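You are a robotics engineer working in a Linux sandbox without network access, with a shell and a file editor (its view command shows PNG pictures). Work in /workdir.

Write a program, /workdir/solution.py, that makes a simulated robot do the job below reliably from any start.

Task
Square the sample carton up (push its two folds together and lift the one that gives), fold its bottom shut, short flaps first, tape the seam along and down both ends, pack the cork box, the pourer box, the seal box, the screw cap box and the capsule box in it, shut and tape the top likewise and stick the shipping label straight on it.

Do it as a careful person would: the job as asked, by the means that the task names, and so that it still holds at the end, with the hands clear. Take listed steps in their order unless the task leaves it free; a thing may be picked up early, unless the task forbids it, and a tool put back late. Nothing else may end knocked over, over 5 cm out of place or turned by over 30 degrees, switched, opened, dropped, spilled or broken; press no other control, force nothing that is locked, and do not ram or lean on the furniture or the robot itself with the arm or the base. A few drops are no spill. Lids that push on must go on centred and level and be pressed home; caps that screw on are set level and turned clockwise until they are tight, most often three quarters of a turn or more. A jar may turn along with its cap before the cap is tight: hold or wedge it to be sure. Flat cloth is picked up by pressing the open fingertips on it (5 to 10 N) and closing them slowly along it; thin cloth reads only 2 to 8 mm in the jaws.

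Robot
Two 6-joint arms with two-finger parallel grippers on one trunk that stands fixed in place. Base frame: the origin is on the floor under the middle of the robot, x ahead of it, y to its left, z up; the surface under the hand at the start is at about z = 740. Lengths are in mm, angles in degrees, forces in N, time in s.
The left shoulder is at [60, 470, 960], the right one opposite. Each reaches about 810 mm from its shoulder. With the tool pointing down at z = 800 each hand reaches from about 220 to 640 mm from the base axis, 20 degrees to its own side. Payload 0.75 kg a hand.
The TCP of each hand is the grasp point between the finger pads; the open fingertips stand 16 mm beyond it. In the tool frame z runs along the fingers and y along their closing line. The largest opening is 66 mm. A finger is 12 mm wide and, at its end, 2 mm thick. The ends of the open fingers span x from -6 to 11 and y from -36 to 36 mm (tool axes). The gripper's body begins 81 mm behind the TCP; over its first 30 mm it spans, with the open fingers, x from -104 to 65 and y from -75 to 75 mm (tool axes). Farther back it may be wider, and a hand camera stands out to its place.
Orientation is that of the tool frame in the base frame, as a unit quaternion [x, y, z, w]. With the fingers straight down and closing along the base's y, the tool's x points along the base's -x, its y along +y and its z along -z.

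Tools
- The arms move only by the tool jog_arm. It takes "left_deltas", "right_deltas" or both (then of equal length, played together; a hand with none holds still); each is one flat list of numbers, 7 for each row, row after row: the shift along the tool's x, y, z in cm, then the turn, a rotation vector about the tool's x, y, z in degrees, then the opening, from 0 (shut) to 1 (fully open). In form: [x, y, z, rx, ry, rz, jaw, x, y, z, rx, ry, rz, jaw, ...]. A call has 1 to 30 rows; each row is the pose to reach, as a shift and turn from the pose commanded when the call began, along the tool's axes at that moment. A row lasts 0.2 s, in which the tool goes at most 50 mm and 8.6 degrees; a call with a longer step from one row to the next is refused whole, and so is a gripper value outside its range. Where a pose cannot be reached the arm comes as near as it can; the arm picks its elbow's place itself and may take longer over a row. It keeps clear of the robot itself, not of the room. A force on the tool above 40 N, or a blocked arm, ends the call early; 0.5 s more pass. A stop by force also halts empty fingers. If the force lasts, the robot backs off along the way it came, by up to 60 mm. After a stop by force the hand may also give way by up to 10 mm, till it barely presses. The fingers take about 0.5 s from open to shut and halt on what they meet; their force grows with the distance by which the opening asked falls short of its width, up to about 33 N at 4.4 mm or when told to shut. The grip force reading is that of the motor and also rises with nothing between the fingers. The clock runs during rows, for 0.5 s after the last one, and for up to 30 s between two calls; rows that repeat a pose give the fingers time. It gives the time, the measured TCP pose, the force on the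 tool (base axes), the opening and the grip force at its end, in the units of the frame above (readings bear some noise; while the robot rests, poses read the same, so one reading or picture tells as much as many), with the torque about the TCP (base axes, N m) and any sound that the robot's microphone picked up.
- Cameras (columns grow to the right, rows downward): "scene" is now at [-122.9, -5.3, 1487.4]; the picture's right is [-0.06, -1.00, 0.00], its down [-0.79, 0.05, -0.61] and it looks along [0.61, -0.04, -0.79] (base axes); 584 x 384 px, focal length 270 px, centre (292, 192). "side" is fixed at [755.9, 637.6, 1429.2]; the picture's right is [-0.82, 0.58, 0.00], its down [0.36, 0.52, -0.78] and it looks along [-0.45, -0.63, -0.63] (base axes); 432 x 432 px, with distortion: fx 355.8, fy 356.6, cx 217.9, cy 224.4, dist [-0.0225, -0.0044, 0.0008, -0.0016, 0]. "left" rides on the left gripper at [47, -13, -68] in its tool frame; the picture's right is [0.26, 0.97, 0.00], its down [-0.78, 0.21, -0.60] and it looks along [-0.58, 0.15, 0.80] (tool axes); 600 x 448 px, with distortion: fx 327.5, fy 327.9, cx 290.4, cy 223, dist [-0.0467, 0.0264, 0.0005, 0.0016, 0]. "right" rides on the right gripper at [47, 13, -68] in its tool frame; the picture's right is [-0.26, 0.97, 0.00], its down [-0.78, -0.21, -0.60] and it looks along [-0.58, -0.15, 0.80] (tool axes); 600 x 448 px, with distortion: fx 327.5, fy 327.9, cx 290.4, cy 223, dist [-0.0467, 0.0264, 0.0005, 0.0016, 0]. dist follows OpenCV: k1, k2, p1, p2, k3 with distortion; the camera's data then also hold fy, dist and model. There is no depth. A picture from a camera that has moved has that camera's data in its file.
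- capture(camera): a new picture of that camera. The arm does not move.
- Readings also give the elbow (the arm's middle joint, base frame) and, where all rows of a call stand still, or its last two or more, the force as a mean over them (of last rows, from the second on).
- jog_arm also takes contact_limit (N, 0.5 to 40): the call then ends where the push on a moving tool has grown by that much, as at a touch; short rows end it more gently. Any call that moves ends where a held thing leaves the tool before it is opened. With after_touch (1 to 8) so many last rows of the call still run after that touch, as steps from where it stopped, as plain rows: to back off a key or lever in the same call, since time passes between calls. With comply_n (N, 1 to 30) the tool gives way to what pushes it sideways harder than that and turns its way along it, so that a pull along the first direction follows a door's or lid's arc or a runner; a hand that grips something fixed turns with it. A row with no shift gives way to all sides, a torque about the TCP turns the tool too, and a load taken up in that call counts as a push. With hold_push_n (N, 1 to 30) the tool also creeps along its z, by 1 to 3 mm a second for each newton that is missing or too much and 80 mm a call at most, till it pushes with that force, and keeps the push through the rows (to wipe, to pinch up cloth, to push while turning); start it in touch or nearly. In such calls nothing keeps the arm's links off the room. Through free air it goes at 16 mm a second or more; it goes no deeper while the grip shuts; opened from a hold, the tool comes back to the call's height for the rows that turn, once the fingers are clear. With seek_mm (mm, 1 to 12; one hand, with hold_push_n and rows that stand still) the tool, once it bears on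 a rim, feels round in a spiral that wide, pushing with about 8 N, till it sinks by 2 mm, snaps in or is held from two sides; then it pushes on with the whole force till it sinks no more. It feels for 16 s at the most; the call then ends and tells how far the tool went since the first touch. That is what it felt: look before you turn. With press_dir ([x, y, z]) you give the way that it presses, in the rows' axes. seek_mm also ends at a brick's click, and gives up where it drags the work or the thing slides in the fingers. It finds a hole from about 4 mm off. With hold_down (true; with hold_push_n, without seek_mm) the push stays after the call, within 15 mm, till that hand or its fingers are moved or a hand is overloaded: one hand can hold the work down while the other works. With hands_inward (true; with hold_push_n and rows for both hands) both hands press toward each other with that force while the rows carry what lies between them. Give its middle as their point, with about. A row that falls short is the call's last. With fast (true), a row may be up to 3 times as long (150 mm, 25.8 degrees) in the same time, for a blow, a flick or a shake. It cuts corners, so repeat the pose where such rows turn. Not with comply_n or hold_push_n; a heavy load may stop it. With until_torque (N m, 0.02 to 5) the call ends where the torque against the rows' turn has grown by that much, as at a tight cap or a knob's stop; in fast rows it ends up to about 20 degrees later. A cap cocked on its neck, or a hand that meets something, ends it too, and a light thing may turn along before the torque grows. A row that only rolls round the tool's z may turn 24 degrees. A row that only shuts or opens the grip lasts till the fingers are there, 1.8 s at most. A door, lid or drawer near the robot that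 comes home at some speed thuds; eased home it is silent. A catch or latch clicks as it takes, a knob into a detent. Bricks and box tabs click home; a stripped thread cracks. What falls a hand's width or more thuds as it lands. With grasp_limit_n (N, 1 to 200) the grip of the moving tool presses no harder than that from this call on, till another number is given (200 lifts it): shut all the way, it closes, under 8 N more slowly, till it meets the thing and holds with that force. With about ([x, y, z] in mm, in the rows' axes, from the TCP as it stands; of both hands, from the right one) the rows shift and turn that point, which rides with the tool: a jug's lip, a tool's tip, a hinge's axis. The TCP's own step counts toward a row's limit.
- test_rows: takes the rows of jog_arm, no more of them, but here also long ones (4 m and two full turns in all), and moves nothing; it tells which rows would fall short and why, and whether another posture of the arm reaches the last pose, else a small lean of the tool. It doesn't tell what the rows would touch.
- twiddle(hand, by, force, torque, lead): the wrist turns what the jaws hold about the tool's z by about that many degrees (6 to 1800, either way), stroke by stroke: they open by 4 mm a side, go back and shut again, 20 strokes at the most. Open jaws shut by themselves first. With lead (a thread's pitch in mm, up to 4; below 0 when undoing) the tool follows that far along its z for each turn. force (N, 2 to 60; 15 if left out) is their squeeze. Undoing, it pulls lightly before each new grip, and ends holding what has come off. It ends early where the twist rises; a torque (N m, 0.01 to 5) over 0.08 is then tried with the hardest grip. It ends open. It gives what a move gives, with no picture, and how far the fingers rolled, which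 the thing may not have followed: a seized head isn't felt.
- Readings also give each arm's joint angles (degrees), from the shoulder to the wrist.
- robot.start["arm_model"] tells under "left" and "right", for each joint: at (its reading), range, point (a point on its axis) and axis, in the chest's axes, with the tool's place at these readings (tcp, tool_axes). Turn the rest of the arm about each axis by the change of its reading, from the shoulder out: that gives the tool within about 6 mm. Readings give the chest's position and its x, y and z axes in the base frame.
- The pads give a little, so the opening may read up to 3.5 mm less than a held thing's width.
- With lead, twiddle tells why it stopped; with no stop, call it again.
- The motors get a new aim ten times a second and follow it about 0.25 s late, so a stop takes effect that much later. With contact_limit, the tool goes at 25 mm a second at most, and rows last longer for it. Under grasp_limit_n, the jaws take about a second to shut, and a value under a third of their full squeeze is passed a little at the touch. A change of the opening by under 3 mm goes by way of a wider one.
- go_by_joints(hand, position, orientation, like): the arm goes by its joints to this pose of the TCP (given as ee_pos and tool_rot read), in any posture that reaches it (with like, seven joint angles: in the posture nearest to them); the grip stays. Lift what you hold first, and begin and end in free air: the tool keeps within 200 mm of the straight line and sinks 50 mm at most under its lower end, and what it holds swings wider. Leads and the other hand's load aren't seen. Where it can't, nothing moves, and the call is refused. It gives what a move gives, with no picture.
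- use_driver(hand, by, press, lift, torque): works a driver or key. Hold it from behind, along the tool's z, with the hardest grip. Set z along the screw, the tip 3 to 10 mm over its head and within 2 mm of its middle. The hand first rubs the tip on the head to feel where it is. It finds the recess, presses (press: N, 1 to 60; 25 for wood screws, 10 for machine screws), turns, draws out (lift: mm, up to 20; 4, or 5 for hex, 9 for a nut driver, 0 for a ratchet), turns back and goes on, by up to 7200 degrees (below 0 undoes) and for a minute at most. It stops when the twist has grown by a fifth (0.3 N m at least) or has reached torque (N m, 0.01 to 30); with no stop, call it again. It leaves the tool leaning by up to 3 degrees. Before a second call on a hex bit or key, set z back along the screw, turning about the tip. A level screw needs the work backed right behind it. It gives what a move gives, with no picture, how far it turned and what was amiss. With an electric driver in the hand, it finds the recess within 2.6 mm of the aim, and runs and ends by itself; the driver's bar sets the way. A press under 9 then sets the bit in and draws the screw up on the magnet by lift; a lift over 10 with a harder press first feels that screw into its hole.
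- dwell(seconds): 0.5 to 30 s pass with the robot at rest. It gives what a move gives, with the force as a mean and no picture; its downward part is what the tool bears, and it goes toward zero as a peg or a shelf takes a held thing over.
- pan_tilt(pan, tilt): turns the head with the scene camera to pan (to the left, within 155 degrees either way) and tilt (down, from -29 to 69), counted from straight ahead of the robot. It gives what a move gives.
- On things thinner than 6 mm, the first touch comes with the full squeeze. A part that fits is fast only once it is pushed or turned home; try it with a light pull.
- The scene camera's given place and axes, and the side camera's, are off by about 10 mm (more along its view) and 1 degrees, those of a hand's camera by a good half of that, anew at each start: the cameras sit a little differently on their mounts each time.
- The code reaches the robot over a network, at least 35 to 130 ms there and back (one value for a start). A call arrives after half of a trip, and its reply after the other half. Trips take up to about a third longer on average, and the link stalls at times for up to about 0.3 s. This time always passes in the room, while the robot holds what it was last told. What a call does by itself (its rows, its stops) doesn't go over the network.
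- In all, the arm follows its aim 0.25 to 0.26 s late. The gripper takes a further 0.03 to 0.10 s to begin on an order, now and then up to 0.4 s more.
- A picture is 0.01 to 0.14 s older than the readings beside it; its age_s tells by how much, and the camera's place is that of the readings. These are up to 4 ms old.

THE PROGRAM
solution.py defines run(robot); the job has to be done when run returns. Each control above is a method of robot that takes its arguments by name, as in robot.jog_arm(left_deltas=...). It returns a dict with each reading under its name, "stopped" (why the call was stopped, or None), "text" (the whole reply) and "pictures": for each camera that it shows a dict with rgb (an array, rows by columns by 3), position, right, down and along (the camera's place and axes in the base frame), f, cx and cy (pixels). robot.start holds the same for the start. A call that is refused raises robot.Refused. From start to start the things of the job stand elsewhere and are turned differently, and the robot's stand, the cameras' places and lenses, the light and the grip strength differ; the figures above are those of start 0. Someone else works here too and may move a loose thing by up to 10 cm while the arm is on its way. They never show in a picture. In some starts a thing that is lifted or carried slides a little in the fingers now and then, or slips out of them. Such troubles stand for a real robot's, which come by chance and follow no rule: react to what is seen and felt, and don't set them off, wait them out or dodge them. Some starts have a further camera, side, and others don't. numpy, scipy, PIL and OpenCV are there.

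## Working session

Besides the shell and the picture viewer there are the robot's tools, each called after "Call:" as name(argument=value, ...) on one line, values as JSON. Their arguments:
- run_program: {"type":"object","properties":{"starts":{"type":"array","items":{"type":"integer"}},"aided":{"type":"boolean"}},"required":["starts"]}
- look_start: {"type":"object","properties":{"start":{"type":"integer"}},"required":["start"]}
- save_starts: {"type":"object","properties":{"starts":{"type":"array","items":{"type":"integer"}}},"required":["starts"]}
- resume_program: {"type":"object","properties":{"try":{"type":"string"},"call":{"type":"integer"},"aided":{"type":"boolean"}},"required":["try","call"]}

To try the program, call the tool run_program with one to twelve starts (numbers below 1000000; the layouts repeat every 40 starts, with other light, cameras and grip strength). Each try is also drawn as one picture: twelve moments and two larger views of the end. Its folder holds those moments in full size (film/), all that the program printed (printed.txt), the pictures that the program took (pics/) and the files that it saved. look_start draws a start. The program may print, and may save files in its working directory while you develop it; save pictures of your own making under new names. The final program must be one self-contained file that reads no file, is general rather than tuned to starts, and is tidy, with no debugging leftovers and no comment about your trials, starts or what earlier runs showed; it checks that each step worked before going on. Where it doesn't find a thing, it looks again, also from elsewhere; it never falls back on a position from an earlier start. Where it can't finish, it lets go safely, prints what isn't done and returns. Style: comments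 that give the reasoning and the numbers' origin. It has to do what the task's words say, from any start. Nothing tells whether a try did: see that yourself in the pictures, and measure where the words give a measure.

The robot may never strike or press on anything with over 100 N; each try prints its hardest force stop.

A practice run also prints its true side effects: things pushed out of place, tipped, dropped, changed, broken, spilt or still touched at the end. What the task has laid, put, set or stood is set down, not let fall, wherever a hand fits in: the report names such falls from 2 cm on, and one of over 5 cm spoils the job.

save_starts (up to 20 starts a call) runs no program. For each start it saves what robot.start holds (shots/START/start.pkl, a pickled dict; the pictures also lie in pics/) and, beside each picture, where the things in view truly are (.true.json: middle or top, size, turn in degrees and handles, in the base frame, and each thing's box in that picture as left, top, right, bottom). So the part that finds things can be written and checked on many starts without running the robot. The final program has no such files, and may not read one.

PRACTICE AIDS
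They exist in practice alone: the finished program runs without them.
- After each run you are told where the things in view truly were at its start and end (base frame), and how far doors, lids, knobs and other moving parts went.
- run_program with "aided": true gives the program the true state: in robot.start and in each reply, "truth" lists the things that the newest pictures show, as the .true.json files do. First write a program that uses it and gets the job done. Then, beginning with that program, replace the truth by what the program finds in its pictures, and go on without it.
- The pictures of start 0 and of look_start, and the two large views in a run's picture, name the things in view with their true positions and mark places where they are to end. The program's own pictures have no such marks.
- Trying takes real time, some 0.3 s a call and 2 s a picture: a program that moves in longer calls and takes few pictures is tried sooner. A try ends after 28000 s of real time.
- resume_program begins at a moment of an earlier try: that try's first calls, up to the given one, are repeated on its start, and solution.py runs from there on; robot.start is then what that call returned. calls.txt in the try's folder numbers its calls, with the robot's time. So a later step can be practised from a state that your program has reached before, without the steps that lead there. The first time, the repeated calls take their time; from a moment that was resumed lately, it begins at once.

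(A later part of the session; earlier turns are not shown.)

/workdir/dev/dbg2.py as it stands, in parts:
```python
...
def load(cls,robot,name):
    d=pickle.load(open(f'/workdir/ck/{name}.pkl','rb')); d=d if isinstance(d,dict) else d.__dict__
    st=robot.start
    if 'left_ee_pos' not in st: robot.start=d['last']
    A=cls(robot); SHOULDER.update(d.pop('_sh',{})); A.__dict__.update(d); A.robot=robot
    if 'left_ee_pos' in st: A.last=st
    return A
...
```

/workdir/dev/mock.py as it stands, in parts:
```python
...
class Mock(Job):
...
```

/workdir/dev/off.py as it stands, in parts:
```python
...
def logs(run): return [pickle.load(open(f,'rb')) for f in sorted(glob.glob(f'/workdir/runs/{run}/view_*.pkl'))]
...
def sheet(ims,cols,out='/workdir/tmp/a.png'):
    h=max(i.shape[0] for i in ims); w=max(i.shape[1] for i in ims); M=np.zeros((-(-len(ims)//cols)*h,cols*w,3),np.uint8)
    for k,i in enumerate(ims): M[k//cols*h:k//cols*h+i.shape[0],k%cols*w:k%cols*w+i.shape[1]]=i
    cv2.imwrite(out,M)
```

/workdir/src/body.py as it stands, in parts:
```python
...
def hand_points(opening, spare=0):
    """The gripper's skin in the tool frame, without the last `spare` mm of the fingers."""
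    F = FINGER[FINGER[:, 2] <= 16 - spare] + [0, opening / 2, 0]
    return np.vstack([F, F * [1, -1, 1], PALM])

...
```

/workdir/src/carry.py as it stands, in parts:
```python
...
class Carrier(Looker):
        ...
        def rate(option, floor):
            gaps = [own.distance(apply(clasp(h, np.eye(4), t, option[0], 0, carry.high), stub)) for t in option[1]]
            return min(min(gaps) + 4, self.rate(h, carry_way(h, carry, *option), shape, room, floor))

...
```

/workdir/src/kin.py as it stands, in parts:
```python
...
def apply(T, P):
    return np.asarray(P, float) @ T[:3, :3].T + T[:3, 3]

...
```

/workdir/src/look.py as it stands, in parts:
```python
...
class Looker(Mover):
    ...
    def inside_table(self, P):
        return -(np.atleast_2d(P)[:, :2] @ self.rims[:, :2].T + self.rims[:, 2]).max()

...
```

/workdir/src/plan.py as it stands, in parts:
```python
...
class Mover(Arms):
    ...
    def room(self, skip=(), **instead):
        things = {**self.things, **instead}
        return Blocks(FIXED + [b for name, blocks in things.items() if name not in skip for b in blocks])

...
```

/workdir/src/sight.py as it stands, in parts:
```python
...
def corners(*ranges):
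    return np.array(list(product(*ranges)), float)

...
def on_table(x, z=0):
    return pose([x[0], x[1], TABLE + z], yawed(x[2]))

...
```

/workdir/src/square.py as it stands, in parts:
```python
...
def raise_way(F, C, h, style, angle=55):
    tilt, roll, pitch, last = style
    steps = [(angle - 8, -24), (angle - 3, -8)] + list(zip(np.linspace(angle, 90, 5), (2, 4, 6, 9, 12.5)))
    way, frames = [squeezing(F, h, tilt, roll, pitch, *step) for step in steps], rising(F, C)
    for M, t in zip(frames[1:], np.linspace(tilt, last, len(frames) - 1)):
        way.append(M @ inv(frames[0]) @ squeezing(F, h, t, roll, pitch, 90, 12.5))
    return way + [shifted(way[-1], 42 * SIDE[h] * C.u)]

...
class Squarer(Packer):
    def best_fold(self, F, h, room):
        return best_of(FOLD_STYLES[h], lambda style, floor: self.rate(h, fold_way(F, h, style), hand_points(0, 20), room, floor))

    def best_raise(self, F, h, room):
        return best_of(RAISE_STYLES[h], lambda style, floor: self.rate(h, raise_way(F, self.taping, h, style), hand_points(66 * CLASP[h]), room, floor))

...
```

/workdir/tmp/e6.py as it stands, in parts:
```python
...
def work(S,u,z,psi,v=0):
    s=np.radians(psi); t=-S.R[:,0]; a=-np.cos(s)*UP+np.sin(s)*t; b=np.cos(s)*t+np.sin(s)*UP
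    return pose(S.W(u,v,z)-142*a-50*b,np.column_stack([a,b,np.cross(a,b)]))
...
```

```bash
cd /workdir; for n in 8 10 4 15; do echo "## $n"; grep -v "^  File\|^    " runs/066_start$n/log.txt | cut -c1-200 | tail -n +1 | grep -v "spot" | head -75; done | cut -c1-190 | head -190
```

```text
## 8
2 ===== 0 survey t 0.0 cpu 1
50 v20 calibration [ 0.6 -3.2 -1.8 -1.3  1.8 -6.1  0.  -3.9] 91.9
56 ===== 1 lay_out t 127.4 cpu 11
56 v23 tape the carton [ 370 -190  -47] 11.5
56 v23 pack the carton [345 -45 -75] 9.5
56 ===== 2 square t 127.4 cpu 11
56 v23 square the carton [ 400. -200.  -90.] 2.5
59 v25 pick pourer Grip(end=1, tilt=30, lean=0, slack=17) 6.9
62 v25 set the pourer box aside ((400, 340, 0), Grip(end=0, tilt=30, lean=0, slack=8)) 11.7
67   watch over lF[0,0,-1] rF[-1,1,3] no truth
69   watch down lF[2,1,1] rF[-1,1,3] no truth
76 v31 pick cork Grip(end=0, tilt=0, lean=0, slack=17) 14.0
79 v31 set the cork box aside ((540, 340, 0), Grip(end=0, tilt=0, lean=0, slack=8)) 11.6
84   watch over lF[-1,0,3] rF[-1,1,3] no truth
86   watch down lF[2,-1,-1] rF[-1,1,3] no truth
90 v35 drag the carton (0, 0, 50, 0) 13.4
90 v35 drag the carton (0, 0, 80, 0) 17.5
102 v41 square the carton [ 400. -200.  -90.] 2.5
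102 v41 drag the carton (0, 0, 50, 0) 13.9
102 v41 drag the carton (0, 0, 80, 0) 17.5
113 v47 square the carton [ 400. -200.  -90.] 2.5
113 v47 drag the carton (0, 0, 50, 0) 13.6
113 v47 drag the carton (0, 0, 80, 0) 17.5
125 v53 square the carton [ 400. -200.  -90.] 2.5
125 v53 drag the carton (0, 0, 50, 0) 13.6
125 v53 drag the carton (0, 0, 80, 0) 17.5
151 v62 heights ({'left': 0.6157737823587697, 'right': -1.4941269965612491}, {'left': array([-120.4,  -34.6,    7. ]), 'right': array([293.3,  -9.3,  11.8])}) None
153   watch squeezed lF[-1,-42,-5] rF[-1,39,4] c[407, -263, 747] yaw -90.7 tilt 89.6 th 2.0 [0, 0, 0, 0]
154 v63 shrunk ({'left': array([-75.9, -67. ,  27.4]), 'right': array([251.9, -18.3,  16.3])}, {'left': array([-83.1, -57.2,  26.8]), 'right': array([250.7, -17.4,  62.3])}) -6.4
155   watch lifted lF[1,-32,-3] rF[0,29,-3] c[407, -263, 747] yaw -91.0 tilt 89.7 th 2.0 [0, 0, 0, 0]
176 v70 heights ({'left': 0.4569764834736363, 'right': -1.4454702626832159}, {'left': array([-121.4,   -9.4,    4.9]), 'right': array([292.2, -10.4,   9.1])}) None
178   watch squeezed lF[8,-25,-1] rF[-3,19,5] c[416, -245, 755] yaw -95.3 tilt 89.7 th 6.0 [0, 0, 0, 0]
179 v71 shrunk ({'left': array([-120.7,   15.8,   17.1]), 'right': array([289.4, -15.5,  11. ])}, {'left': array([-120.2,   15.9,   17.9]), 'right': array([279.5, -14.7,  63.6])}) 7.7
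180   watch lifted lF[8,-19,-1] rF[-4,13,5] c[416, -240, 781] yaw -95.3 tilt 89.8 th 24.2 [0, 0, 0, 0]
182   watch rolling lF[0,-3,1] rF[1,2,-3] c[407, -201, 820] yaw -91.2 tilt 90.0 th 61.3 [0, 0, 0, 0]
184   watch rolling lF[1,-4,1] rF[0,3,-1] c[407, -191, 862] yaw -91.1 tilt 90.0 th 90.2 [0, 0, 0, 0]
186   watch rolling lF[-1,-2,0] rF[-1,4,0] c[405, -192, 910] yaw -90.9 tilt 90.0 th 130.8 [0, 0, 0, 0]
188   watch rolling lF[-1,1,5] rF[0,4,-2] c[408, -190, 836] yaw -92.0 tilt 90.0 th 74.1 [0, 0, 0, 0]
190   watch rolling lF[1,-3,5] rF[-1,6,-2] c[409, -215, 813] yaw -92.7 tilt 89.9 th 50.7 [0, 0, 0, 0]
194 v80 carton [ 411.  -162.5  -91.2   47.6] 77.8
194    true c[406, -215, 807] yaw -91.3 tilt 89.8 th 48.3 [0, 0, 0, 0]
203 v83 carton [ 409.8 -162.4  -92.4   48.1] 86.3
203    true c[406, -215, 807] yaw -91.2 tilt 89.9 th 48.3 [0, 0, 0, 0]
Traceback (most recent call last):
arms.Stuck: the left hand cannot reach [402. -68. 833.]

## 10
2 ===== 0 survey t 0.0 cpu 1
49 v20 calibration [ -0.2  -0.8  -0.7  -0.9  -0.9   3.5   0.4 -10.3] 95.5
55 ===== 1 lay_out t 123.9 cpu 10
55 v23 tape the carton [ 370 -190  -47] 10.4
55 v23 pack the carton [345 -45 -75] 9.5
55 ===== 2 square t 123.9 cpu 11
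55 v23 square the carton [ 420. -180.  -80.] 3.2
59 v25 pick pourer Grip(end=1, tilt=0, lean=0, slack=17) 10.7
62 v25 set the pourer box aside ((460, 380, 120), Grip(end=0, tilt=0, lean=0, slack=8)) 13.6
66   watch over lF[0,1,1] rF[-3,0,2] no truth
68   watch down lF[-2,0,3] rF[-3,0,2] no truth
72 v29 drag the carton (-35, 0, 65, 0) 12.7
72 v29 drag the carton (0, -25, 50, 180) 19.2
86 v35 square the carton [ 420. -160.  -80.] 3.2
86 v35 drag the carton (0, 0, 65, 0) 12.5
86 v35 drag the carton (0, -25, 50, 180) 19.0
98 v41 square the carton [ 420. -160.  -80.] 3.2
98 v41 drag the carton (0, 0, 65, 0) 13.1
98 v41 drag the carton (0, -25, 50, 180) 18.9
109 v47 square the carton [ 420. -160.  -80.] 3.2
109 v47 drag the carton (0, 0, 65, 0) 13.3
109 v47 drag the carton (0, -25, 50, 180) 18.9
133 v56 heights ({'left': 0.16630738828264402, 'right': -1.3013668918509893}, {'left': array([-122.7,  -10.5,    4.1]), 'right': array([293.1, -34.6,  11.4])}) None
135   watch squeezed lF[9,-44,-6] rF[-9,38,3] c[438, -248, 747] yaw -81.1 tilt 89.7 th 2.0 [0, 0, 0, 0]
136 v57 shrunk ({'left': array([-80. , -30.3,  30.8]), 'right': array([244.1, -42.6,  14.5])}, {'left': array([-86.4, -24.7,  28.1]), 'right': array([244.9, -40.8,  63.3])}) -8.8
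137   watch lifted lF[7,-33,-4] rF[-6,28,0] c[438, -247, 747] yaw -81.5 tilt 89.7 th 2.0 [0, 0, 0, 0]
151 v61 heights ({'left': -0.09728617067723899, 'right': -1.1602463147969502}, {'left': array([-121. ,  -11.1,    4.3]), 'right': array([292.9, -36.9,   9.5])}) None
153   watch squeezed lF[14,-27,-3] rF[-9,18,5] c[449, -255, 754] yaw -85.4 tilt 89.9 th 5.4 [0, 0, 0, 0]
154 v62 shrunk ({'left': array([-114. ,   17.8,   16.8]), 'right': array([289.9, -44.2,  10.8])}, {'left': array([-113.8,   14.5,   17.6]), 'right': array([280.5, -41.7,  64. ])}) 7.7
155   watch lifted lF[11,-20,-2] rF[-7,12,5] c[448, -250, 781] yaw -84.4 tilt 89.8 th 24.2 [0, 0, 0, 0]
157   watch rolling lF[2,-5,0] rF[-2,0,-1] c[432, -213, 819] yaw -81.3 tilt 88.8 th 58.4 [0, 0, 0, 0]
159   watch rolling lF[2,-5,0] rF[-1,1,-1] c[432, -202, 861] yaw -81.6 tilt 88.8 th 86.6 [0, 0, 0, 0]
161   watch rolling lF[0,-1,1] rF[-2,1,2] c[432, -203, 910] yaw -82.8 tilt 88.4 th 126.7 [0, 0, 0, 0]
163   watch rolling lF[1,-3,3] rF[-2,2,-2] c[431, -203, 835] yaw -81.6 tilt 89.9 th 72.6 [0, 0, 0, 0]
165   watch rolling lF[3,-6,3] rF[-3,4,-1] c[436, -229, 813] yaw -81.6 tilt 89.7 th 50.9 [0, 0, 0, 0]
169 v71 carton [ 423.6 -171.9  -81.1   47.3] 69.3
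169    true c[435, -229, 807] yaw -81.3 tilt 89.8 th 47.5 [0, 0, 0, 0]
178 v74 carton [ 425.8 -170.5  -82.6   46.8] 79.2
178    true c[435, -229, 806] yaw -81.2 tilt 89.9 th 47.5 [0, 0, 0, 0]
180   watch raising lF[3,1,1] rF[-3,-11,1] c[436, -175, 834] yaw -81.7 tilt 89.8 th 88.0 [0, 0, 0, 0]
182   watch raising lF[-2,2,2] rF[4,-5,2] c[390, -182, 890] yaw -35.3 tilt 7.5 th 74.4 [0, 0, 0, 0]
184   watch raising lF[-1,1,2] rF[3,-3,2] c[399, -173, 876] yaw -29.1 tilt 0.1 th 68.9 [0, 0, 0, 0]
186   watch raising lF[0,1,2] rF[2,-2,2] c[399, -173, 876] yaw -29.3 tilt 0.0 th 68.9 [0, 0, 0, 0]
189 v81 carton [ 409.3 -186.8  -29.4    0.6   -3.8    0.3    0.8   -0.8] 59.6
189    true c[399, -173, 876] yaw -29.3 tilt 0.0 th 68.9 [0, 0, 0, 0]
189 ===== 3 close t 407.8 cpu 134
Traceback (most recent call last):
arms.Stuck: the right hand cannot reach [ 518. -347.  992.]

## 4
2 ===== 0 survey t 0.0 cpu 1
53 v20 calibration [ -0.6   0.6  -1.9 -10.2  -0.1  -1.5   1.1 -18.7] 95.8
59 ===== 1 lay_out t 140.9 cpu 10
59 v23 tape the carton [ 370 -190  -47] 11.4
59 v23 pack the carton [345 -45 -75] 9.5
59 ===== 2 square t 140.9 cpu 10
59 v23 square the carton [ 380. -100.  -80.] 3.8
65 v25 pick pourer Grip(end=0, tilt=0, lean=0, slack=17) 16.0
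68 v25 set the pourer box aside ((400, 400, 30), Grip(end=0, tilt=0, lean=0, slack=8)) 12.3
72   watch over lF[1,0,-1] rF[-5,1,0] no truth
74   watch down lF[1,0,-3] rF[-5,1,0] no truth
78 v29 drag the carton (0, 0, 65, 0) 22.4
78 v29 drag the carton (0, -25, 50, 180) 18.7
91 v35 square the carton [ 380. -100.  -80.] 3.8
91 v35 drag the carton (0, 0, 65, 0) 22.4
91 v35 drag the carton (0, -25, 50, 180) 18.8
103 v41 square the carton [ 380. -100.  -80.] 3.8
103 v41 drag the carton (0, 0, 65, 0) 22.4
103 v41 drag the carton (0, -25, 50, 180) 18.8
115 v47 square the carton [ 380. -100.  -80.] 3.8
115 v47 drag the carton (0, 0, 65, 0) 22.4
115 v47 drag the carton (0, -25, 50, 180) 18.8
141 v56 heights ({'left': 1.514962876425625, 'right': -0.9337697002395089}, {'left': array([-121.4,   -9. ,    5.3]), 'right': array([292. ,  -9.3,  11.8])}) None
143   watch squeezed lF[8,-41,-6] rF[-9,38,2] c[396, -186, 747] yaw -79.2 tilt 89.7 th 2.0 [0, 0, 0, 0]
144 v57 shrunk ({'left': array([-83.6, -19.3,  28.2]), 'right': array([247.4, -19.8,  15.7])}, {'left': array([-90.1, -19.2,  23.9]), 'right': array([248.4, -21.4,  62. ])}) -9.4
145   watch lifted lF[6,-31,-4] rF[-7,27,-2] c[396, -187, 747] yaw -79.3 tilt 89.7 th 2.0 [0, 0, 0, 0]
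160 v61 heights ({'left': 1.2856039648697335, 'right': -1.5199057656574269}, {'left': array([-122.9,   -9.9,    5.4]), 'right': array([291.7, -11.2,   9.3])}) None
162   watch squeezed lF[13,-28,-5] rF[-8,13,8] c[408, -200, 754] yaw -80.9 tilt 90.0 th 5.7 [0, 0, 0, 0]
163 v62 shrunk ({'left': array([-109.2,    8. ,   14.2]), 'right': array([299.8, -12.6,  14.5])}, {'left': array([-107.2,    9.9,   15.4]), 'right': array([289.8, -11.3,  69.2])}) 8.3
164   watch lifted lF[13,-24,-6] rF[-7,7,9] c[408, -196, 781] yaw -80.8 tilt 89.8 th 25.0 [0, 0, 0, 0]
166   watch rolling lF[3,-9,-2] rF[-3,-1,3] c[389, -153, 822] yaw -78.6 tilt 88.6 th 60.8 [0, 0, 0, 0]
168   watch rolling lF[2,-5,-1] rF[-2,0,3] c[387, -140, 861] yaw -78.9 tilt 87.6 th 87.0 [0, 0, 0, 0]
170   watch rolling lF[3,-7,-3] rF[-1,0,4] c[388, -142, 909] yaw -79.6 tilt 87.0 th 128.1 [0, 0, 0, 0]
172   watch rolling lF[2,-8,-1] rF[-2,2,2] c[388, -166, 807] yaw -78.4 tilt 89.9 th 48.2 [0, 0, 0, 0]
174   watch rolling lF[3,-12,0] rF[-3,6,0] c[391, -180, 794] yaw -78.6 tilt 89.9 th 35.7 [0, 0, 0, 0]
178 v71 carton [ 377.8 -118.1  -78.9   39.5] 36.8
178    true c[391, -180, 794] yaw -78.6 tilt 89.9 th 35.7 [0, 0, 0, 0]
Traceback (most recent call last):
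arms.Stuck: the carton is not lying as it should

## 15
2 ===== 0 survey t 0.0 cpu 1
51 v20 calibration [-0.8  5.4  1.  10.7  1.4 -3.6 -0.  -7.6] 92.9
57 ===== 1 lay_out t 135.2 cpu 11
57 v23 tape the carton [ 355 -210  -47] 10.6
57 v23 pack the carton [345 -60 -75] 8.7
57 ===== 2 square t 135.2 cpu 23
60 v25 pick capsule Grip(end=0, tilt=0, lean=0, slack=17) 16.0
63 v25 set the capsule box aside ((400, 320, 0), Grip(end=0, tilt=0, lean=0, slack=8)) 15.0
68   watch over lF[0,0,-1] rF[-3,1,3] no truth
70   watch down lF[0,0,2] rF[-3,1,3] no truth
77 v31 pick cork Grip(end=0, tilt=0, lean=0, slack=17) 14.0
80 v31 set the cork box aside ((520, 320, 0), Grip(end=0, tilt=0, lean=0, slack=8)) 9.0
83   watch over lF[-1,0,0] rF[-4,2,3] no truth
85   watch down lF[0,0,0] rF[-4,2,3] no truth
101 v43 pick pourer Grip(end=1, tilt=30, lean=0, slack=17) 6.8
104 v43 set the pourer box aside ((280, 280, 30), Grip(end=0, tilt=30, lean=0, slack=8)) 9.1
109   watch over lF[0,0,-1] rF[-4,2,3] no truth
111   watch down lF[2,-2,-1] rF[-4,2,3] no truth
128 v50 heights ({'left': -1.025495278310518, 'right': -0.9262823115485617}, {'left': array([-122.4,  -33.9,    3.1]), 'right': array([292.6, -35.2,  12. ])}) None
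130   watch squeezed lF[0,-43,-4] rF[0,39,4] c[393, -316, 747] yaw -84.8 tilt 89.7 th 2.0 [0, 0, 0, 0]
131 v51 shrunk ({'left': array([-74.3, -65.7,  31.1]), 'right': array([254.7, -44.4,  15.9])}, {'left': array([-84.1, -58. ,  25.1]), 'right': array([254. , -45. ,  62.5])}) -10.3
132   watch lifted lF[0,-32,-3] rF[-1,28,-2] c[393, -317, 747] yaw -85.0 tilt 89.7 th 2.0 [0, 0, 0, 0]
156 v58 heights ({'left': 2.51994708053594, 'right': 7.3045590907773885}, {'left': array([-123.2,  -34.3,    6. ]), 'right': array([292.5, -34.8,  18.7])}) None
158   watch squeezed lF[6,-44,-5] rF[-6,38,5] c[395, -331, 747] yaw -83.3 tilt 89.7 th 2.0 [0, 0, 0, 0]
159 v59 shrunk ({'left': array([-84.2, -58.5,  34.3]), 'right': array([248.7, -43.3,  22.1])}, {'left': array([-90.4, -51.7,  30.1]), 'right': array([248.5, -41.8,  69.7])}) -8.0
160   watch lifted lF[5,-33,-4] rF[-5,28,0] c[395, -332, 747] yaw -83.5 tilt 89.7 th 2.0 [0, 0, 0, 0]
175 v63 heights ({'left': -0.7716718553064537, 'right': -1.436771620599984}, {'left': array([-122. ,  -35.4,    3.4]), 'right': array([291.8, -36.6,  11.8])}) None
177   watch squeezed lF[6,-46,-5] rF[-6,39,5] c[395, -331, 747] yaw -82.8 tilt 89.7 th 2.0 [0, 0, 0, 0]
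178 v64 shrunk ({'left': array([-80.1, -61.4,  35.1]), 'right': array([247.9, -42.1,  15.5])}, {'left': array([-88.9, -55.5,  27.5]), 'right': array([249.6, -42.2,  62.6])}) -11.4
179   watch lifted lF[5,-34,-4] rF[-5,27,0] c[395, -331, 747] yaw -82.8 tilt 89.7 th 2.0 [0, 0, 0, 0]
194 v68 heights ({'left': -0.6016241930821478, 'right': -1.4707176959942672}, {'left': array([-122.8,  -34.3,    3.4]), 'right': array([291.8, -34.4,   8.2])}) None
196   watch squeezed lF[5,-41,-2] rF[-7,38,6] c[393, -296, 747] yaw -87.6 tilt 89.7 th 2.0 [0, 0, 0, 0]
197 v69 shrunk ({'left': array([-82.8, -62.3,  38.3]), 'right': array([247.1, -42.1,  12.6])}, {'left': array([-90.3, -56.8,  31. ]), 'right': array([246.7, -42.1,  60.4])}) -7.2
198   watch lifted lF[3,-30,-1] rF[-6,28,1] c[394, -294, 747] yaw -88.1 tilt 89.7 th 2.0 [0, 0, 0, 0]
220 v76 heights ({'left': -1.6059070688417476, 'right': -0.8553815372271174}, {'left': array([-122.8,  -11.2,    2.7]), 'right': array([291.4, -35.8,  10.6])}) None
222   watch squeezed lF[8,-23,0] rF[-6,20,5] c[400, -276, 754] yaw -95.5 tilt 89.8 th 5.6 [0, 0, 0, 0]
223 v77 shrunk ({'left': array([-120.3,   16.2,   16. ]), 'right': array([285.9, -45. ,  12. ])}, {'left': array([-119.8,   15.8,   15.3]), 'right': array([277. , -41.6,  63.4])}) 7.0
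224   watch lifted lF[8,-18,-1] rF[-4,14,3] c[402, -272, 779] yaw -95.0 tilt 89.8 th 23.1 [0, 0, 0, 0]
226   watch rolling lF[-1,-3,2] rF[-1,0,-2] c[390, -235, 819] yaw -90.7 tilt 89.4 th 59.9 [0, 0, 0, 0]
228   watch rolling lF[1,-5,0] rF[0,1,-2] c[390, -225, 860] yaw -90.0 tilt 90.0 th 88.8 [0, 0, 0, 0]
230   watch rolling lF[-1,-2,1] rF[0,1,1] c[391, -227, 910] yaw -90.5 tilt 89.0 th 129.3 [0, 0, 0, 0]
232   watch rolling lF[-1,-2,4] rF[0,3,-3] c[392, -226, 835] yaw -91.0 tilt 89.9 th 73.4 [0, 0, 0, 0]
234   watch rolling lF[1,-4,5] rF[-1,5,-2] c[393, -250, 813] yaw -91.9 tilt 89.8 th 50.9 [0, 0, 0, 0]
238 v86 carton [ 393.5 -190.5  -91.3   47.6] 76.6
238    true c[391, -251, 807] yaw -91.7 tilt 89.8 th 47.3 [0, 0, 0, 0]
247 v89 carton [ 393.9 -190.   -91.2   47.4] 90.6
247    true c[391, -251, 806] yaw -91.6 tilt 89.9 th 47.3 [0, 0, 0, 0]
249   watch raising lF[7,-3,-1] rF[-4,-13,1] c[403, -197, 833] yaw -91.7 tilt 90.0 th 89.3 [0, 0, 0, 0]
252   watch raising lF[2,-2,0] rF[4,-4,1] c[379, -200, 882] yaw -28.8 tilt 2.9 th 69.6 [0, 0, 0, 0]
254   watch raising lF[1,0,1] rF[3,-4,2] c[379, -200, 876] yaw -28.1 tilt 0.0 th 69.1 [0, 0, 0, 0]
256   watch raising lF[2,-3,0] rF[3,-2,1] c[379, -200, 876] yaw -28.0 tilt 0.0 th 69.1 [0, 0, 0, 0]
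```

View /workdir/runs/066_start10/film.png

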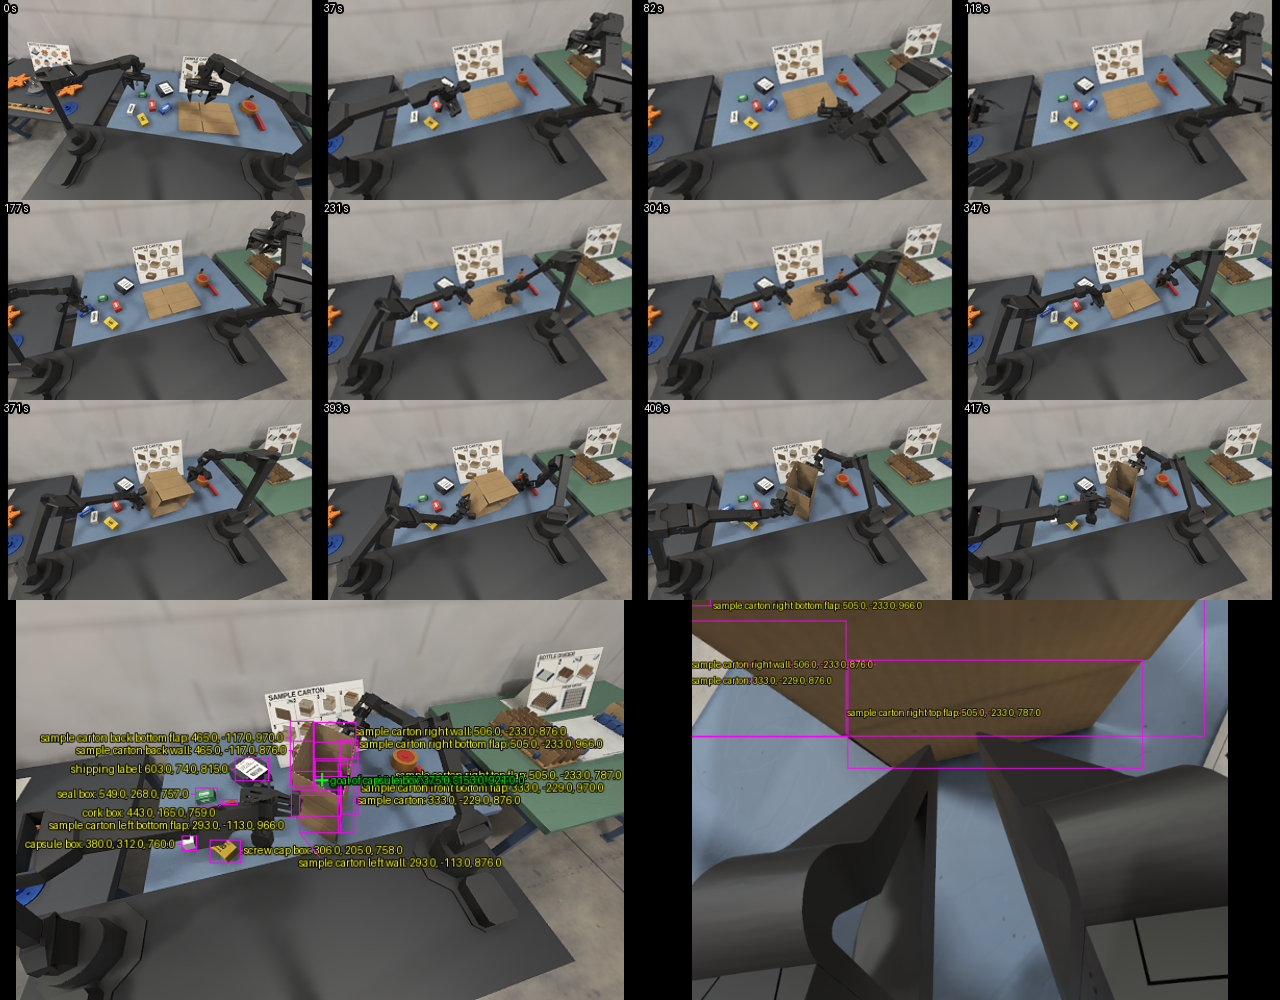

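```bash
cd /workdir && export OMP_NUM_THREADS=1 OPENBLAS_NUM_THREADS=1
grep "spot flat" runs/066_start8/log.txt | head -12; cat >> dev/mock.py <<'E'
def from_ck(name,verbose=True):
    d=pickle.load(open(f'/workdir/ck/{name}.pkl','rb')); A=Mock(0,verbose); SHOULDER.update(d.pop('_sh')); A.__dict__.update(d); A.verbose=verbose; return A
E
cat > tmp/d5.py <<'E'
import sys; sys.path[:0]=['/workdir/dev']
from mock import *
for n,x in ((8,[400,-200,-90]),(10,[420,-160,-80]),(4,[380,-100,-80])):
    A=from_ck(f'066_start{n}_s1'); F=on_table(x); room=A.room(["flat carton", *BOXES])
    print(n,[A.best_fold(F,h,room) for h in HANDS],[A.best_raise(F,h,room) for h in HANDS],A.inside_table(apply(F, corners((-120, 290), (-50, 50), (0,)))))
    st=A.best_raise(F,'left',room)[1]
    print([round(A.rate('left',[T],hand_points(66),room)) for T in raise_way(F,A.taping,'left',st)])
    print(np.degrees([ik('left',T) for T in raise_way(F,A.taping,'left',st)]).round().T[3:5])
E
python tmp/d5.py; python - <<'E'
import sys; sys.path[:0]=['/workdir/dev']
from off import *
Ls=logs('066_start10')
ims=[cv2.resize(Ls[i]['pic']['rgb'][60:300,150:450,::-1],None,fx=1.6,fy=1.6) for i in (75,76,77,78)]+[np.ascontiguousarray(Ls[i]['pic']['rgb'][::1,::1,::-1][30:414,60:540]) for i in (80,81)]
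sheet(ims,3)
E
```

```text
6 v0 spot flat carton [ 442. -161.  -90.] 100.0
56 v23 spot flat carton [ 448. -171.  -90.] 81.7
98 v38 spot flat carton [ 447. -170.  -90.] 96.7
102 v41 spot flat carton [ 417. -190.  -86.] 82.4
109 v44 spot flat carton [ 417. -190.  -86.] 88.5
113 v47 spot flat carton [ 411. -196.  -89.] 88.8
121 v50 spot flat carton [ 412. -196.  -90.] 98.2
125 v53 spot flat carton [ 406. -198.  -90.] 89.8
133 v56 spot flat carton [ 408. -198.  -91.] 98.3
137 v59 spot flat carton [ 406. -201.  -90.] 86.7
145 v62 spot flat carton [ 405. -199.  -90.] 88.8
164 v67 spot flat carton [ 408. -162.  -91.] 86.0
8 [(12.41091171853653, (-10, 12, 0)), (18.056153409670603, (-10, 0, 0))] [(4.139477140783096, (38, 0, 0, 42)), (2.5396371925612584, (25, 180, 0, 42))] 99.59057635127584
[6, 7, 8, 7, 6, 5, 4, 5, 7, 8, 11, 13, 14, 17, 19, 21, 21, 20, 19, 19]
[[166. 165. 164. 165. 166. 167. 168. 167. 165. 164. 161. 130.  98.  76.  64.  56.  53.  54.  57.  69.]
 [ 54.  52.  51.  52.  53.  54.  55.  49.  38.  28.  19.  16.  16.  19.  21.  23.  23.  22.  21.  21.]]
10 [(15.880484005217907, (-10, 0, 0)), (4.383345053801804, (-35, 0, 1))] [(16.1930863380039, (38, 0, 0, 30)), (3.213101274033761, (25, 180, 0, 42))] 140.87272492053447
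[17, 16, 16, 18, 20, 21, 20, 22, 24, 24, 24, 20, 17, 17, 17, 17, 17, 19, 20, 23]
[[152. 152. 151. 152. 152. 153. 154. 152. 150. 150. 150. 134. 119. 106.  98.  95.  96. 101. 109. 115.]
 [ 60.  58.  57.  58.  59.  60.  61.  55.  44.  35.  27.  23.  21.  20.  20.  20.  21.  22.  23.  27.]]
4 [(16.026580158423258, (-10, 0, 0)), (18.890164311945835, (-10, 0, 0))] [(4.459802300053525, (38, 180, 0, 30)), (3.8219284397312854, (25, 180, 0, 42))] 55.021347837663
[9, 10, 12, 10, 8, 6, 4, 22, 22, 20, 19, 26, 22, 20, 19, 19, 19, 20, 21, 8]
[[154. 153. 153. 153. 154. 155. 155. 154. 154. 155. 156. 144. 131. 118. 110. 104. 103. 104. 112. 117.]
 [ 71.  69.  68.  69.  70.  71.  72.  64.  53.  43.  34.  29.  25.  22.  21.  21.  21.  22.  24.  27.]]
```

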